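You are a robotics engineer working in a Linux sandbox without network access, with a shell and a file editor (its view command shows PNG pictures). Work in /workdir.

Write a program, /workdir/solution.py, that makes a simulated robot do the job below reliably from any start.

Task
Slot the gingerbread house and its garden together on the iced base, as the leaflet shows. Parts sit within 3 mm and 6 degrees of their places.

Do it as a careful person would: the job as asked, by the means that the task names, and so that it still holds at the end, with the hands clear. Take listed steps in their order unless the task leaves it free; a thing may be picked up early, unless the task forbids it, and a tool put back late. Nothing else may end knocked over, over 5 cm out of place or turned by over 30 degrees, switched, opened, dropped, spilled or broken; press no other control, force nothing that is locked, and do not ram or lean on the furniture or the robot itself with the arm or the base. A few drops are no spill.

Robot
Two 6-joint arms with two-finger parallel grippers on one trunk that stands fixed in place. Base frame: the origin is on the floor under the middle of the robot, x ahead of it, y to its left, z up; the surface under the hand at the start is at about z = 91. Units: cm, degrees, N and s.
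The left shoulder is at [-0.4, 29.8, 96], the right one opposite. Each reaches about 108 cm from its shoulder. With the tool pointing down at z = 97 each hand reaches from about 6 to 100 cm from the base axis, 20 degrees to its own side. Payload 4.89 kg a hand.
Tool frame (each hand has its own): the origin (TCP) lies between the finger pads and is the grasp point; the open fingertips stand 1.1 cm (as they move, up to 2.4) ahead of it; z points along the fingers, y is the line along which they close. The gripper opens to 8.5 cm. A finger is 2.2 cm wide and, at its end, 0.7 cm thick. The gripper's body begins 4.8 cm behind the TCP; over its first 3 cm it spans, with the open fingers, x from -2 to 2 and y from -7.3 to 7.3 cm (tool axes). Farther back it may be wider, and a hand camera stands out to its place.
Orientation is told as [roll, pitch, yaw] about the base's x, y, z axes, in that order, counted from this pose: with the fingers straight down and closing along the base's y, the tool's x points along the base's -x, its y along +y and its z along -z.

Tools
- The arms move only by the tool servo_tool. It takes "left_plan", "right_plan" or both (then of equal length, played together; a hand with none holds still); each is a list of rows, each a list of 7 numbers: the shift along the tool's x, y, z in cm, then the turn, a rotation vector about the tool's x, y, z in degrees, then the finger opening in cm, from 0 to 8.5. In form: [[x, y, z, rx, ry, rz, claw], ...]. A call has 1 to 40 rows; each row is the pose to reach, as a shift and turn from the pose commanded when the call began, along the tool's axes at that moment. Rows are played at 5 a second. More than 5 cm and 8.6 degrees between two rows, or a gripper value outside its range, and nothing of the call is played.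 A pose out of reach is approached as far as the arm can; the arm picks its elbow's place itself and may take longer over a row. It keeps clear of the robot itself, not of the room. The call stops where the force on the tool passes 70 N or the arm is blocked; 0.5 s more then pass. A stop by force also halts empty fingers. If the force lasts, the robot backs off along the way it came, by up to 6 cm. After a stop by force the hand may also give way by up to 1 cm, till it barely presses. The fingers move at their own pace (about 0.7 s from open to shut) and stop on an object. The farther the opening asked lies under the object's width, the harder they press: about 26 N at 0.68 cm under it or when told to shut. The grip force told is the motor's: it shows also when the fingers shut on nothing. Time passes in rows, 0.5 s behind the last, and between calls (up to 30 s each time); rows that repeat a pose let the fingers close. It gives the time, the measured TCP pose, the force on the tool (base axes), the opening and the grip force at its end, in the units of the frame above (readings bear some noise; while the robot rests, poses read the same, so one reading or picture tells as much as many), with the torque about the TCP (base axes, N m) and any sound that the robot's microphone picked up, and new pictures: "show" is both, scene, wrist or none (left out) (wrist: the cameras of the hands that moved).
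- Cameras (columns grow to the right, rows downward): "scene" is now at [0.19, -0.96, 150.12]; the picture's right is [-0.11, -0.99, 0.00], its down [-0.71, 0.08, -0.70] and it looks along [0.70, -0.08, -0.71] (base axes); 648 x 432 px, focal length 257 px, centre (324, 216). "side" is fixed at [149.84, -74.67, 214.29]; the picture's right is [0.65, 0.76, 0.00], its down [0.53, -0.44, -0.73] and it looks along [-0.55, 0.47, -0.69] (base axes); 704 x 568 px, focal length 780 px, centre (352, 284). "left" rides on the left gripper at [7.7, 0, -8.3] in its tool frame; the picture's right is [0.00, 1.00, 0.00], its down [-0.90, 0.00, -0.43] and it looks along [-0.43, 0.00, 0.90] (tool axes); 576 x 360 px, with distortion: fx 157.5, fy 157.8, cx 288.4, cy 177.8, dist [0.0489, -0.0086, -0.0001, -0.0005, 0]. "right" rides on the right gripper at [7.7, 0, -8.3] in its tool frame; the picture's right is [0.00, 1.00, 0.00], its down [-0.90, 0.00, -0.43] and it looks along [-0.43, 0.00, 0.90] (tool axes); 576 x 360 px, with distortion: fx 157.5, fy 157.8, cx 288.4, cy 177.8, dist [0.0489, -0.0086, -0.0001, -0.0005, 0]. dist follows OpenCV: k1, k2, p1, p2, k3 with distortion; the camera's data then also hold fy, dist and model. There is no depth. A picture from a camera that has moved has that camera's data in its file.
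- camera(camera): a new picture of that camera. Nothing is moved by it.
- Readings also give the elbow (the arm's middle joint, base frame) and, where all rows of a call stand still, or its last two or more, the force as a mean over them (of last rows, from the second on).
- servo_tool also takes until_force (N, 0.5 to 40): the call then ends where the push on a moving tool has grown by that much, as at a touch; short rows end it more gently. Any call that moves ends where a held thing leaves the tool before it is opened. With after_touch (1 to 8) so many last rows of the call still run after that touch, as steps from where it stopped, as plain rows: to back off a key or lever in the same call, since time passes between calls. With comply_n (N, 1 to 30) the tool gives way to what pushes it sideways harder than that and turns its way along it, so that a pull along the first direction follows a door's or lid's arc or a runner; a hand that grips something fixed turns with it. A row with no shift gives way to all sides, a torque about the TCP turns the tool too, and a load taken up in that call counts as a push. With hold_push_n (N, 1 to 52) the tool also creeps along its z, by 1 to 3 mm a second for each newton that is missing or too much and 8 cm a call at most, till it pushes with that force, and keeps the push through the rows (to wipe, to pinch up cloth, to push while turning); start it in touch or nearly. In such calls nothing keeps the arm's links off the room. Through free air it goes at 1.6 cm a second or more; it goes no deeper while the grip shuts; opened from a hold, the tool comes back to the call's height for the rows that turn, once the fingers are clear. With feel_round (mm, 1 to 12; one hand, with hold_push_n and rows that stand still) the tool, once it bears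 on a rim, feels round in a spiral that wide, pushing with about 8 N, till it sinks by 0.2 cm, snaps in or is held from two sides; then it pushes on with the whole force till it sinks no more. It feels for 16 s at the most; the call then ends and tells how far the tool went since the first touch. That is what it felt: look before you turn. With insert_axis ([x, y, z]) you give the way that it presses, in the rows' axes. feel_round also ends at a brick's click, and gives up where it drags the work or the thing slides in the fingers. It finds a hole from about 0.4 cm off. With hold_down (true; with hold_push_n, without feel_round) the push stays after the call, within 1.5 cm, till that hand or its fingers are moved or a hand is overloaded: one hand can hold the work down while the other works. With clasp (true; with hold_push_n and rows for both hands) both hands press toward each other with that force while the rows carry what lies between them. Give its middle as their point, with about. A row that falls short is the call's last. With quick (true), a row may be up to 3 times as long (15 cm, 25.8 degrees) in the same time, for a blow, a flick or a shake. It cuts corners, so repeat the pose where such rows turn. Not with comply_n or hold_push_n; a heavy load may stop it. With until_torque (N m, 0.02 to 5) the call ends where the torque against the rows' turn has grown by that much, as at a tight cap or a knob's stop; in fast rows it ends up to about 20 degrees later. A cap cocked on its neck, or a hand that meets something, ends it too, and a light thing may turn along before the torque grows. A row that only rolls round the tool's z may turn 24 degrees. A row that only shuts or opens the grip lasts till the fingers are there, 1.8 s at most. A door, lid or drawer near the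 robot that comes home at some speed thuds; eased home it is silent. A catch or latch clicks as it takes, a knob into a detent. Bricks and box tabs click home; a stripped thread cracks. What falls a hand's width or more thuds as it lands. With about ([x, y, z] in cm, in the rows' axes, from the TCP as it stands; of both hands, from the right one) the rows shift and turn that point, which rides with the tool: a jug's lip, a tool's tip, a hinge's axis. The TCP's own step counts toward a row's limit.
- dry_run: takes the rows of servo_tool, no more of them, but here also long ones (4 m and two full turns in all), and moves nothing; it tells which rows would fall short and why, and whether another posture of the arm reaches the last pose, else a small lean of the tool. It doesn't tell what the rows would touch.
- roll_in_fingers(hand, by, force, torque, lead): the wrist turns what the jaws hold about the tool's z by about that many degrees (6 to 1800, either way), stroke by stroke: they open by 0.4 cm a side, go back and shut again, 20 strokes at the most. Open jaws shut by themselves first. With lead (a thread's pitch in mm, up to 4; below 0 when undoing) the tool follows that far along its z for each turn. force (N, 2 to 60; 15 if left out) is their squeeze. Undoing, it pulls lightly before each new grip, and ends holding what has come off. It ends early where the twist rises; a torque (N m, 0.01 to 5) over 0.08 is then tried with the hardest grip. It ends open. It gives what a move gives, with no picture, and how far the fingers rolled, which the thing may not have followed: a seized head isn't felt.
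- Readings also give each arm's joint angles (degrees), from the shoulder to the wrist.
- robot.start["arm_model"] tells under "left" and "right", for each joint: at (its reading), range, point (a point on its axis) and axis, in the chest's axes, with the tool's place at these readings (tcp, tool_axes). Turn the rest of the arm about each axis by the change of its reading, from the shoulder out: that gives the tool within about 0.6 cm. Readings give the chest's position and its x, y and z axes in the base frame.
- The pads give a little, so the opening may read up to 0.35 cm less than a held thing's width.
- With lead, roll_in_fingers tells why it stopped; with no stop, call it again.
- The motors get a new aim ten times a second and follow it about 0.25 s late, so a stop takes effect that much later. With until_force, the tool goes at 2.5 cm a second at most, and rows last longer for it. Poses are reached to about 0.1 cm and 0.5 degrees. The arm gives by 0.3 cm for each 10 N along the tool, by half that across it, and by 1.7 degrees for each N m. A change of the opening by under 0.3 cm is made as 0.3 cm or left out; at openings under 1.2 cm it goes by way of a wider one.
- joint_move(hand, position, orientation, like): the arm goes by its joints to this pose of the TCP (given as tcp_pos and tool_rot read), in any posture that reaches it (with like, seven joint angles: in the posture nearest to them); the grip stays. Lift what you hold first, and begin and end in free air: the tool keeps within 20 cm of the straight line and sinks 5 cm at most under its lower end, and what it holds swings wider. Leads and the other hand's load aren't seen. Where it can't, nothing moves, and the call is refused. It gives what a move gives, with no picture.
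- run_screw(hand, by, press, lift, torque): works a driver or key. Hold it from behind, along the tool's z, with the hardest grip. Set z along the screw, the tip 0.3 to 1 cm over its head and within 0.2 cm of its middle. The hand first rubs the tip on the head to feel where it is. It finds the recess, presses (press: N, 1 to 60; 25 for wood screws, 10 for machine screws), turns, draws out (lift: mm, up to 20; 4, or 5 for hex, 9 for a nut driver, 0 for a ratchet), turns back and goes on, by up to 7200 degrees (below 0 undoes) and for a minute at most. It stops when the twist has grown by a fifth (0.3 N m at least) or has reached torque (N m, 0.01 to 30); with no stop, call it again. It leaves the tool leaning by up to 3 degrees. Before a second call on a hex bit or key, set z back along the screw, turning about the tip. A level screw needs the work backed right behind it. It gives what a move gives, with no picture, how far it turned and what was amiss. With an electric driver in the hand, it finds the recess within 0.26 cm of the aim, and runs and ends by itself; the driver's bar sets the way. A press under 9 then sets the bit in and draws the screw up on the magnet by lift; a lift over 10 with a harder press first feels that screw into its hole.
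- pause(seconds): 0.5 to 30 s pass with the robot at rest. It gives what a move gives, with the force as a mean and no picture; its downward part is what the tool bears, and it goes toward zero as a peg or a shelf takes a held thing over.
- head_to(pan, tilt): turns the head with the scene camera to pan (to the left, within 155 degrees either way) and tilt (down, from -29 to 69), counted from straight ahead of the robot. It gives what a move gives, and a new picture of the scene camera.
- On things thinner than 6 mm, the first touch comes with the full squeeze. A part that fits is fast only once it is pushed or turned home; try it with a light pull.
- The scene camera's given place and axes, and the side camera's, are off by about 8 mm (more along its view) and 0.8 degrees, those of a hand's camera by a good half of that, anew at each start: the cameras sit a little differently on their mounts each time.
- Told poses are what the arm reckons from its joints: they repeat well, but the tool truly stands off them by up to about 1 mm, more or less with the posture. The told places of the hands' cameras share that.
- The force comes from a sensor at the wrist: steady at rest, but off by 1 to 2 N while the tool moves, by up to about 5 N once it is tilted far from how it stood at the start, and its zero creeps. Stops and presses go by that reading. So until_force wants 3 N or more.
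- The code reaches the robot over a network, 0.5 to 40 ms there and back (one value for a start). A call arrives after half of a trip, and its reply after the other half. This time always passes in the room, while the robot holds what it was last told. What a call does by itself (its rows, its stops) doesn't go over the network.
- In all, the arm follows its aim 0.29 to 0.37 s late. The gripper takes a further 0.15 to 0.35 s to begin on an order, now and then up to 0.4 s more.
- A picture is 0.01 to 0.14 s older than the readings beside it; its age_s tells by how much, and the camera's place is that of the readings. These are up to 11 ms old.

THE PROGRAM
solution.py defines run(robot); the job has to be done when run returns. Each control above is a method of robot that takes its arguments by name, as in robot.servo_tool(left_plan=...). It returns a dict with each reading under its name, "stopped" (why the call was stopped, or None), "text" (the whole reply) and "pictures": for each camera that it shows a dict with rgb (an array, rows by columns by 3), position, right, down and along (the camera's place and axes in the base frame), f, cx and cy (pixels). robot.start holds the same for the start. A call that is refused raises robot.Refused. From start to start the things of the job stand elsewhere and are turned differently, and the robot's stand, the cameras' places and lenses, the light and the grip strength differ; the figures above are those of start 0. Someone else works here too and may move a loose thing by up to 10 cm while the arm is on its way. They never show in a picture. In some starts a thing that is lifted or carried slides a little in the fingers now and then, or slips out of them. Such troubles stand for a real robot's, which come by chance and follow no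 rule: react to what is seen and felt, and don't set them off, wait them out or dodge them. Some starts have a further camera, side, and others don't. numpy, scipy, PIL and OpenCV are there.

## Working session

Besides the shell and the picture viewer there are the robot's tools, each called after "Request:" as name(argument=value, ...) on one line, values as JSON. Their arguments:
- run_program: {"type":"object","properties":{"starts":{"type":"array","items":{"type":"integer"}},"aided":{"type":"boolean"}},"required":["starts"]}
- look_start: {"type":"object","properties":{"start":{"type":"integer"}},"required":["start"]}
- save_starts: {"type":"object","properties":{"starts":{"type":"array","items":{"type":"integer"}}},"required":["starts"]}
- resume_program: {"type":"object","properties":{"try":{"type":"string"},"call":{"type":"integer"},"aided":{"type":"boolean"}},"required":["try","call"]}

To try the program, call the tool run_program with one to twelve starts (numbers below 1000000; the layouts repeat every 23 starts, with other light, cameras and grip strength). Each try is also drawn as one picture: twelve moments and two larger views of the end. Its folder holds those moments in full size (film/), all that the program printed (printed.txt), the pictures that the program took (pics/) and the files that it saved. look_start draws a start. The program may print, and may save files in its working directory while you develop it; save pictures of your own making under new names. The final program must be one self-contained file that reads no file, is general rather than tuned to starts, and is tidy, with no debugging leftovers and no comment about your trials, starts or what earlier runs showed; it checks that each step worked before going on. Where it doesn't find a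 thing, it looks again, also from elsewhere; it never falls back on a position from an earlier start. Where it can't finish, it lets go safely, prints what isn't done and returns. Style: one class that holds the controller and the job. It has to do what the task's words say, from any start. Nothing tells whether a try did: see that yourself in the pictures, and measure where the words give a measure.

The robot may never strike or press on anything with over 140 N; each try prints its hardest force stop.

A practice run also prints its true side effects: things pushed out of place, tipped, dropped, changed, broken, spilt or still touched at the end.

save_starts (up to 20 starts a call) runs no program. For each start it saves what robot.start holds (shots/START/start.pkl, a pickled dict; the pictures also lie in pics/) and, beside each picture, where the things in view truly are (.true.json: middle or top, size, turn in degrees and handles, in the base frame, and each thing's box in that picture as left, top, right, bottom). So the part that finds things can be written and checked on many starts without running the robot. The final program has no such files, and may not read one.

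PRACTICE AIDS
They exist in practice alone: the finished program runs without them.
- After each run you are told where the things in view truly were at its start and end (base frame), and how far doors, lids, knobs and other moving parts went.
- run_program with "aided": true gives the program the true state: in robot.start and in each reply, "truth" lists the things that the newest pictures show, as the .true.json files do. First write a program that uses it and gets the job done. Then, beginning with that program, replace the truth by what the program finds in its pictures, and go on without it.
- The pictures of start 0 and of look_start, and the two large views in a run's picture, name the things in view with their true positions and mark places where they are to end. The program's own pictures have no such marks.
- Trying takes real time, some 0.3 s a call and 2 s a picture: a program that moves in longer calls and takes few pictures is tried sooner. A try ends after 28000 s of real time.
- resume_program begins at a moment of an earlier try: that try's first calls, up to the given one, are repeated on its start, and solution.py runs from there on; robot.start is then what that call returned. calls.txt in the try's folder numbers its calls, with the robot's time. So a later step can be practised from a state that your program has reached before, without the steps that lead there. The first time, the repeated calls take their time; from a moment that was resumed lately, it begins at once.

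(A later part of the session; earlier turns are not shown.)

View /workdir/pics/a.png

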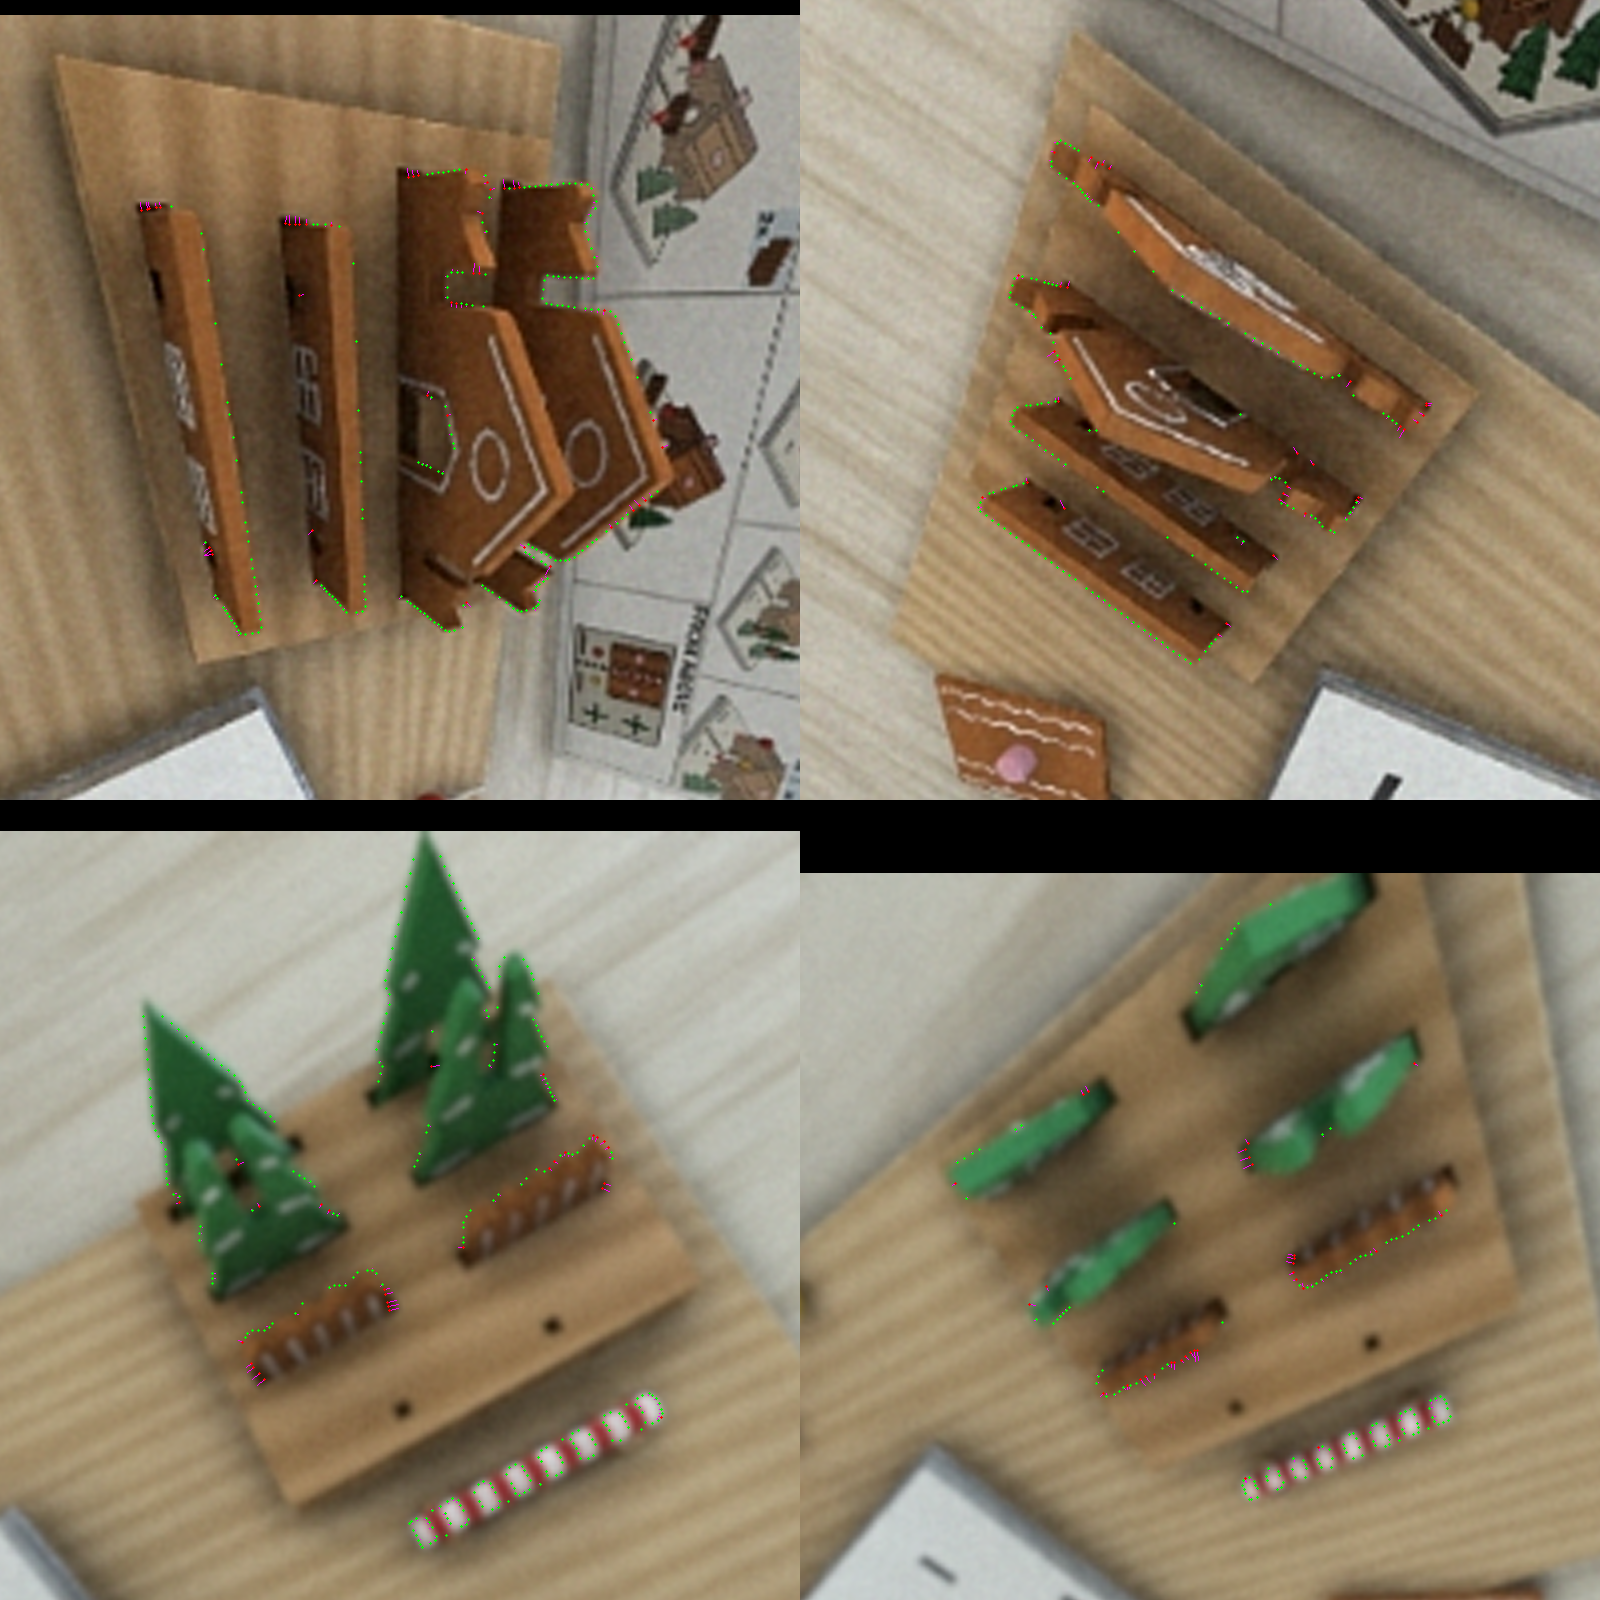

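```bash
cd /workdir && ls && cat src/a_model.py
```

```text
ba.npy
ba.py
cal010.pkl
dev.py
lib0.py
mk
mont.py
pics
runs
shots
solution.py
src
start0
t1.py
t2.py
t3.py
t4.py
util.py
"""Slots the gingerbread house and its garden together on the iced base.

Every thing is modelled as a set of convex pieces. The same models serve to find the things in
the pictures, to measure their poses by their edges, and to keep the hands clear of them.
Lengths are in cm, angles in degrees, forces in N. A pose is a 4 x 4 matrix.
"""
from functools import lru_cache
from itertools import combinations, product
from types import SimpleNamespace

import cv2
import numpy as np
from numpy.linalg import inv, norm
from scipy.spatial import ConvexHull
from scipy.spatial.transform import Rotation

# ---------------------------------------------------------------- poses

UP = np.array([0.0, 0.0, 1.0])


def pose(shift=(0, 0, 0), turn=(0, 0, 0)):
    """The pose with this shift and this rotation vector."""
    matrix = np.eye(4)
    matrix[:3, :3] = cv2.Rodrigues(np.radians(np.array(turn, float)))[0]
    matrix[:3, 3] = shift
    return matrix


def step(numbers):
    return pose(numbers[:3], numbers[3:6])


def numbers_of(matrix):
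    """The shift and the rotation vector of a pose, as six numbers."""
    return np.r_[matrix[:3, 3], Rotation.from_matrix(matrix[:3, :3]).as_rotvec(degrees=True)]


def carry(matrix, points):
    return np.asarray(points) @ matrix[:3, :3].T + matrix[:3, 3]


def unit(vectors):
    return vectors / (norm(vectors, axis=-1, keepdims=True) + 1e-12)


def from_axes(origin, z_axis, y_hint):
    """The pose with this z axis whose y axis is nearest to the hint."""
    z = unit(np.array(z_axis, float))
    x = unit(np.cross(y_hint, z))
    return np.vstack([np.c_[x, np.cross(z, x), z, origin], [0, 0, 0, 1]])


def angle(a, b):
    return np.degrees(np.arccos(np.clip(unit(a) @ unit(b), -1, 1)))


def ramp(value, zero_at, one_at):
    return np.clip((value - zero_at) / (one_at - zero_at), 0, 1)


SAME = pose()
HALF_TURN = pose(turn=(0, 0, 180))
FINGERS_DOWN = pose(turn=(0, 180, 0))

# ---------------------------------------------------------------- shapes

COLOURS = {
    "table": (158, 150, 138), "wood": (145, 118, 84), "white": (172, 172, 172),
    "hole": (50, 42, 36), "ginger": (118, 66, 36), "green": (20, 62, 28), "pink": (185, 135, 150),
    "red": (140, 40, 38), "yellow": (165, 130, 30), "black": (30, 30, 30), "unknown": (0, 0, 0)}
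COLOUR_NUMBER = {name: number for number, name in enumerate(COLOURS)}
LOG_COLOUR = np.log(np.array(list(COLOURS.values())) + 6.0)


def piece(colour, corners, spacing=0.35):
    """A convex piece: its planes, and points along its edges with their directions."""
    corners = np.unique(np.round(corners, 5), axis=0)
    planes = np.unique(ConvexHull(corners).equations.round(4) + 0.0, axis=0)
    lies_on = (np.abs(corners @ planes[:, :3].T + planes[:, 3]) < 3e-3).astype(int)
    points, directions = [], []
    for i, j in np.argwhere(np.triu(lies_on @ lies_on.T >= 2, 1)):
        edge = corners[j] - corners[i]
        if norm(edge) > 0.05:
            count = int(np.ceil(norm(edge) / spacing))
            points += [corners[i] + edge * (k + 0.5) / count for k in range(count)]
            directions += [unit(edge)] * count
    low, high = corners.min(0), corners.max(0)
    bounds = np.r_[np.c_[np.eye(3), -high], np.c_[-np.eye(3), low]]
    return SimpleNamespace(
        colour=COLOUR_NUMBER[colour], corners=corners, planes=np.r_[planes, bounds],
        centre=(low + high) / 2, radius=norm(high - low) / 2,
        points=np.array(points), directions=np.array(directions))


def box(colour, x, y, z, spacing=0.35):
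    return piece(colour, list(product(x, y, z)), spacing)


def plate(colour, middle, *sides):
    """A plate 0.8 thick from convex outlines (x, z): one across its middle, the others mirrored."""
    outlines = [middle + [(-x, z) for x, z in middle]]
    outlines += [[(sign * x, z) for x, z in side] for side in sides for sign in (1, -1)]
    return [piece(colour, [(x, y, z) for x, z in outline for y in (-0.4, 0.4)])
            for outline in outlines]


def rod(colour, radius, span, at=SAME, spacing=0.35):
    """A round rod along z."""
    turns = np.arange(16) * np.pi / 8
    ring = 1.013 * radius * np.c_[np.cos(turns), np.sin(turns)]
    return piece(colour, carry(at, [(x, y, z) for x, y in ring for z in span]), spacing)


def directions_all_round(count):
    z = np.linspace(-1, 1, 2 * count + 1)[1::2]
    turns = np.arange(count) * np.pi * (3 - np.sqrt(5))
    return np.c_[np.sqrt(1 - z * z) * np.cos(turns), np.sqrt(1 - z * z) * np.sin(turns), z]


def marking(x, y, length, width=0.9):
    """The mouth of a slot in the base."""
    return box("hole", (x - length / 2, x + length / 2), (y - width / 2, y + width / 2),
               (-0.01, 0.01), 0.25)


def lollipop(colour):
    """Its origin is the middle of the ball; the stick points along -z."""
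    return [piece(colour, 1.215 * directions_all_round(110)), rod("white", 0.27, (-STICK, -1.1))]


TABLE_TOP = 91.0
BOARD_TOP = 92.2
STICK = 5.2
ALONG_X = pose(turn=(0, 90, 0))
GABLE_SIDES = ([(4.55, 0), (5.45, 0), (5.45, 3), (4.55, 3)],
               [(5.45, 0), (6.9, 0), (6.9, 5), (5.45, 6.45)],
               [(6.9, 0), (8, 0), (8, 5.05), (7.47, 5.57), (6.9, 5)])
TREE_TIERS = ([(0.45, 0.8), (3.2, 0.8), (2.05, 3.4), (0.45, 3.4)],
              [(0.45, 3.4), (2.6, 3.4), (1.35, 5.8), (0.45, 5.8)])

# A plate's origin is where its middle meets the top of the base; the base's is on its top.
SHAPES = {
    "table": [box("table", (25, 125), (-75, 95), (-4, 0), 50)],
    "board": [box("wood", (-12.5, 67.3), (-25.65, 7.65), (-1.2, 0), 1.5),
              box("wood", (-9.5, 9.5), (-10.8, 6.3), (0, 2.2), 1),
              box("wood", (45.5, 64.5), (-9.05, 6.75), (0, 2.2), 1),
              *[box("wood", (x - 0.5, x + 0.5), (-13.4, -11.4), (0, 1), 1) for x in (51, 59)]],
    "leaflet": [piece("white", [(x, y, z) for x in (-11, 32)
                                  for y, z in ((16.5, -1), (24, 29.5), (29, 29.5), (36, -1))], 50)],
    "base": [box("white", (-14, 14), (-11, 11), (-2.1, 0), 1.5),
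             box("white", (-14.5, 14.5), (-11.5, 11.5), (-2.4, -2.1), 1.5),
             marking(-4.5, 8.5, 5.1), marking(-7.5, -0.5, 2.5), marking(-1.5, -0.5, 2.5),
             marking(9.5, 5.5, 2.5), marking(9.5, -4.5, 2.5),
             marking(-10.1, -9.2, 3.7), marking(1.1, -9.2, 3.7),
             marking(-8.5, -5.5, 0.66, 0.66), marking(-0.5, -5.5, 0.66, 0.66),
             *[rod("hole", 0.68, (-0.01, 0.03), pose((-4.5, -2.2 - 1.95 * k, 0)))
               for k in range(5)]],
    "door gable": plate("ginger", [(1.5, 5.1), (1.5, 10.4), (0, 11.9)],
                        [(1.5, 0), (4.55, 0), (4.55, 7.35), (1.5, 10.4)],
                        [(0, 5.1), (1.5, 4.3), (1.5, 5.1)],
                        [(1.8, 0), (1.8, -1.2), (4.2, -1.2), (4.2, 0)], *GABLE_SIDES),
    "window gable": plate("ginger", [(4.55, 0), (4.55, 7.35), (0, 11.9)],
                          [(0, 0), (0, -1.2), (2.5, -1.2), (2.5, 0)], *GABLE_SIDES),
    "wall": plate("ginger", [(6.4, 3), (6.4, 6)], [(0, 0), (4.05, 0), (4.05, 3), (0, 3)],
                  [(4.95, 0), (6.4, 0), (6.4, 3), (4.95, 3)]),
    "lower tree half": plate("green", [(0.45, -1.2), (0.45, 3.8)], *TREE_TIERS,
                             [(0.45, -1.2), (1.2, -1.2), (1.2, 0.8), (0.45, 0.8)],
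                             [(0.45, 5.8), (1.85, 5.8), (1.06, 7.5), (0.45, 7.5)]),
    "pointed tree half": plate("green", [(1.85, 5.8), (0, 9.8)], *TREE_TIERS,
                               [(0.45, 0), (1.2, 0), (1.2, 0.8), (0.45, 0.8)],
                               [(0, 3.8), (0.45, 3.8), (0.45, 5.8), (0, 5.8)]),
    "fence": plate("ginger", [(0.6, 0), (0.6, 2.7), (0, 3.3)],
                   [(0, 0), (0, -1.2), (1.8, -1.2), (1.8, 0)],
                   *[[(x - 0.6, 0), (x + 0.6, 0), (x + 0.6, 2.7), (x, 3.3), (x - 0.6, 2.7)]
                     for x in (1.2, 2.4)]),
    "roof": [box("ginger", (-4.9, 4.9), (-6.5, 6.5), (-0.4, 0.4), 0.5), rod("pink", 1, (0.4, 2.2))],
    "candy stick": [rod("red" if k % 2 else "white", 0.6,
                        (11 * k / 15 - 5.5, 11 * (k + 1) / 15 - 5.5), ALONG_X) for k in range(15)],
    "red lollipop": lollipop("red"),
    "yellow lollipop": lollipop("yellow"),
}

# ---------------------------------------------------------------- the robot

SIDES = {"left": 1, "right": -1}
UPPER_ARM, FOREARM, SIDE_STEP, WRIST_STEP, HAND_LENGTH = 42.5, 39.2, 13.4, 10.0, 24.21
SHOULDER = np.array([6.0, -42.0, 96.0])
JOINT_RANGE = np.array([(-110, 110), (-60, 100), (16, 150), (-55, 260), (22, 158), (-168, 168)])
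SHIFT_STEP, TURN_STEP = 0.1, 0.5


def finger_tip(gap):
    """How far the finger tips stand ahead of the TCP."""
    return np.sqrt(5.7 ** 2 - (gap / 2 - 0.6) ** 2) - 3.3


@lru_cache(maxsize=None)
def gripper(gap):
    """The pieces of a hand at this opening, in its tool frame; the two pads come first."""
    g, tip = gap / 2, finger_tip(gap)
    links = [("black", 1.1, [(g, tip), (g + 0.72, tip), (g + 0.72, tip - 3.8), (g, tip - 3.8)]),
             ("unknown", 1.1, [(g + 0.7, tip - 0.65), (g + 1.45, tip - 0.9),
                               (g + 1.45, tip - 4), (g + 0.7, tip - 4)]),
             ("unknown", 1.4, [(g, tip - 3.8), (g + 1.45, tip - 3.9), (g + 3.1, tip - 4.6),
                               (g + 3.1, tip - 6), (g, tip - 6.3)]),
             ("unknown", 1.4, [(g + 3.1, tip - 4.6), (6.4 + 0.2 * g, -6.6 - 0.5 * g),
                               (6.4 + 0.2 * g, -8.5 - 0.4 * g), (3, -10), (g + 1.5, tip - 6)]),
             ("unknown", 2.0, [(g, tip - 4.9), (g + 1.4, tip - 4.9), (2, -10), (0.6, -10)])]
    pieces = [piece(colour, [(x, sign * y, z) for y, z in outline for x in (-half, half)], 0.5)
              for colour, half, outline in links for sign in (1, -1)]
    palm = [(x, sign * y, z) for half, y, z in ((1.9, 2.8, -4.8), (3.2, 4, -7), (3.8, 4, -9.3))
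            for x in (-half, half) for sign in (1, -1)]
    return pieces + [piece("unknown", palm, 0.7), rod("unknown", 4, (-19, -9.3), spacing=2),
                     box("unknown", (-6.2, -3.5), (-2, 2), (-12.5, -8), 0.7)]


@lru_cache(maxsize=None)
def gripper_points(gap):
    """Points all over a hand and its camera, to measure clearances with."""
    pieces = gripper(gap) + [box("unknown", (4, 9.7), (-2.4, 2.4), (-12, -7.8), 0.7)]
    return np.vstack([array for p in pieces for array in (p.points, p.corners)])


def mirrored(matrix, hand):
    """The left arm is the mirror image of the right one."""
    mirror = np.diag([1.0, -SIDES[hand], 1, 1])
    return mirror @ matrix @ mirror


def joints_for(hand, tool):
    """The six joint angles for a tool pose, or None where they are out of the working range."""
    x, _, z, tcp = mirrored(tool, hand)[:3].T
    wrist = tcp - HAND_LENGTH * z - SHOULDER
    if norm(wrist[:2]) < 1.5 * SIDE_STEP:
        return None
    swing = np.arctan2(wrist[1], wrist[0]) - np.arcsin(SIDE_STEP / norm(wrist[:2]))
    ahead = np.array([np.cos(swing), np.sin(swing), 0])
    aside = np.array([-ahead[1], ahead[0], 0])
    link = unit(np.cross(z, aside))
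    end = wrist - WRIST_STEP * link
    out, up = end @ ahead, end[2]
    cosine = (out ** 2 + up ** 2 - UPPER_ARM ** 2 - FOREARM ** 2) / (2 * UPPER_ARM * FOREARM)
    elbow = np.arccos(np.clip(cosine, -1, 1))
    lift = np.arctan2(out, up) - np.arctan2(FOREARM * np.sin(elbow), UPPER_ARM + FOREARM * cosine)
    pitch = lift + elbow + np.arctan2(link[2], link @ ahead)
    roll = np.arctan2(np.cross(-link, x) @ z, -link @ x)
    joints = np.degrees([swing, lift, elbow, pitch, np.arccos(z @ aside), roll])
    return joints if np.all((joints > JOINT_RANGE[:, 0]) & (joints < JOINT_RANGE[:, 1])) else None


def arm_at(hand, joints):
    """The tool pose at these joint angles, and balls (x, y, z, radius) that enclose the arm."""
    swing, lift, elbow, pitch, tilt, roll = np.radians(joints)
    ahead = np.array([np.cos(swing), np.sin(swing), 0])
    aside = np.array([-ahead[1], ahead[0], 0])
    upper, fore, link = (np.sin(a) * ahead + np.cos(a) * UP
                         for a in (lift, lift + elbow, lift + elbow - pitch + np.pi / 2))
    bend = SHOULDER + UPPER_ARM * upper
    end = bend + FOREARM * fore
    corner = end + SIDE_STEP * aside
    wrist = corner + WRIST_STEP * link
    z = np.cos(tilt) * aside + np.sin(tilt) * np.cross(aside, link)
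    x = -np.cos(roll) * link - np.sin(roll) * np.cross(z, link)
    tool = np.vstack([np.c_[x, np.cross(z, x), z, wrist + HAND_LENGTH * z], [0, 0, 0, 1]])
    chain = [bend + SIDE_STEP * aside, bend, end, corner, wrist, wrist + 5 * z]
    centres = np.vstack([np.linspace(a, b, int(norm(b - a) / 4) + 2)
                         for a, b in zip(chain, chain[1:])])
    return mirrored(tool, hand), np.c_[centres * (1, -SIDES[hand], 1), np.full(len(centres), 6.0)]


# ---------------------------------------------------------------- rays and distances

def distance_to(pieces, points, radii, limit):
    """The least distance from balls to pieces, counted up to the limit."""
    for p in pieces:
        near = norm(points - p.centre, axis=1) < p.radius + radii + limit
        if near.any():
            gaps = (points[near] @ p.planes[:, :3].T + p.planes[:, 3]).max(1) - radii[near]
            limit = min(limit, gaps.min())
    return limit


def hits(p, origin, rays):
    """The rays (unit vectors) that hit a piece, and how far they run."""
    to_centre = p.centre - origin
    near = np.flatnonzero(to_centre @ to_centre - np.maximum(rays @ to_centre, 0) ** 2
                          < p.radius ** 2)
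    slopes = rays[near] @ p.planes[:, :3].T + 1e-12
    runs = -(p.planes[:, :3] @ origin + p.planes[:, 3]) / slopes
    enter = np.where(slopes < 0, runs, -np.inf).max(1)
    leave = np.where(slopes > 0, runs, np.inf).min(1)
    hit = (enter < leave) & (enter > 0)
    return near[hit], enter[hit]


# ---------------------------------------------------------------- pictures

GAMMA = 2.2


def project(lens, points):
    """Array coordinates (column, row) of points that are given in the camera's frame."""
    depth = np.maximum(points[..., 2], 1e-3)
    x, y = points[..., 0] / depth, points[..., 1] / depth
    k1, k2, p1, p2, _ = lens.get("dist", np.zeros(5))
    square = np.minimum(x * x + y * y, 5)
    scale = 1 + square * (k1 + k2 * square)
    column = x * scale + 2 * p1 * x * y + p2 * (square + 2 * x * x)
    row = y * scale + p1 * (square + 2 * y * y) + 2 * p2 * x * y
    return np.stack([lens["cx"] + lens["f"] * column,
                     lens["cy"] + lens.get("fy", lens["f"]) * row], -1) - 0.5


def sample(image, pixels):
    """The image's values at a two-dimensional array of pixels; 0 outside it."""
    pixels = np.clip(pixels, -9, 9999).astype(np.float32)
    return cv2.remap(image, pixels[..., 0], pixels[..., 1], cv2.INTER_LINEAR)


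def colour_maps(image):
    """For each telling colour, how much each pixel looks like it (0 to 1)."""
    logs = np.log(cv2.GaussianBlur(image, (0, 0), 0.7) + 4)
    warm, sunny = logs[..., 0] - logs[..., 1], logs[..., 1] - logs[..., 2]
    light = logs[..., 1] - np.percentile(logs[..., 1], 90)
    around = cv2.morphologyEx(logs, cv2.MORPH_CLOSE, np.ones((13, 13)))
    white = ramp(around[..., 0] - around[..., 2], 0.3, 0.15) * ramp(
        around[..., 1] - np.percentile(logs[..., 1], 90), -0.7, -0.4)

    def without_icing(share):
        return cv2.morphologyEx(share, cv2.MORPH_CLOSE, np.ones((7, 7)))

    return {
        "ginger": without_icing(ramp(warm, 0.28, 0.42) * ramp(sunny - 0.35 * warm, 0, 0.15)
                                * ramp(sunny - warm, 0.75, 0.5)),
        "green": without_icing(ramp(warm, -0.15, -0.4) * ramp(sunny, 0.2, 0.4)),
        "pink": ramp(warm, 0.1, 0.2) * ramp(warm, 0.7, 0.5) * ramp(sunny, 0.08, -0.02)
        * ramp(light, -1.3, -0.9),
        "red": ramp(warm, 0.4, 0.7) * ramp(sunny - 0.35 * warm, 0.1, -0.05),
        "yellow": ramp(sunny - warm, 0.4, 0.7) * ramp(warm, -0.05, 0.08) * ramp(light, -1.4, -1),
        "hole": ramp(around[..., 1] - logs[..., 1], 0.12, 0.6) * white,
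        "white": white * ramp(around[..., 1] - logs[..., 1], 0.3, 0.1)}


def find_edges(image, pixels, normals, colours, reach):
    """Looks along each normal for the step from the first of its two colours to the second.

    Gives how far from the pixel the step lies, and whether there is one.
    """
    half = int(np.clip(reach, 3, 7))
    places = np.arange(-2 * reach - 7, 2 * reach + 8) / 2
    profiles = sample(image, pixels[:, None] + places[:, None] * normals[:, None])
    soften = np.eye(3) - 0.22
    expected = (LOG_COLOUR[colours[:, 1]] - LOG_COLOUR[colours[:, 0]]) @ soften
    size = norm(expected, axis=1, keepdims=True)
    sums = np.cumsum(np.log(profiles + 6) @ soften, axis=1)
    sums = np.concatenate([np.zeros_like(sums[:, :1]), sums], axis=1)
    at = np.arange(7, len(places) - 7)
    steps = (sums[:, at + half + 1] - sums[:, at + 1] - sums[:, at] + sums[:, at - half]) / half
    strength = np.where(size > 0.15, np.einsum("nmc,nc->nm", steps, expected) / size ** 2,
                        norm(steps, axis=2) / 0.12)
    peaks = np.zeros(strength.shape, bool)
    peaks[:, 1:-1] = (strength[:, 1:-1] >= strength[:, :-2]) & (strength[:, 1:-1] > strength[:, 2:])
    merit = peaks * np.minimum(strength, 0.8 + 0.1 * strength) * (1 - 0.4 * (places[at] / reach) ** 2)
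    best = merit.argmax(1)
    rows = np.arange(len(best))
    window = profiles[rows[:, None], at[best][:, None] + np.arange(-5, 6)] ** GAMMA
    rises = np.maximum(np.einsum("nmc,nc->nm", np.diff(window, axis=1),
                                 window[:, -1] - window[:, 0]), 1e-6) ** 2
    offsets = places[at[best]] + rises @ np.linspace(-2.25, 2.25, 10) / rises.sum(1)
    return offsets, peaks[rows, best] & (strength[rows, best] > 0.25)


def solve(errors, spread, start):
    """The numbers that make the pixel errors small, robustly, and lie about `spread` from 0."""
    numbers = np.array(start, float)
    for width in (3, 1.5, 0.8, 0.5, 0.5):
        now = errors(numbers)
        slopes = np.stack([errors(numbers + 1e-3 * e) - now for e in np.eye(len(numbers))], 1) * 1e3
        weighted = slopes.T * (1.5 / (1 + (now / width) ** 2))
        numbers -= np.linalg.solve(weighted @ slopes + np.diag(spread ** -2.0),
                                   weighted @ now + numbers / spread ** 2)
    return numbers
```

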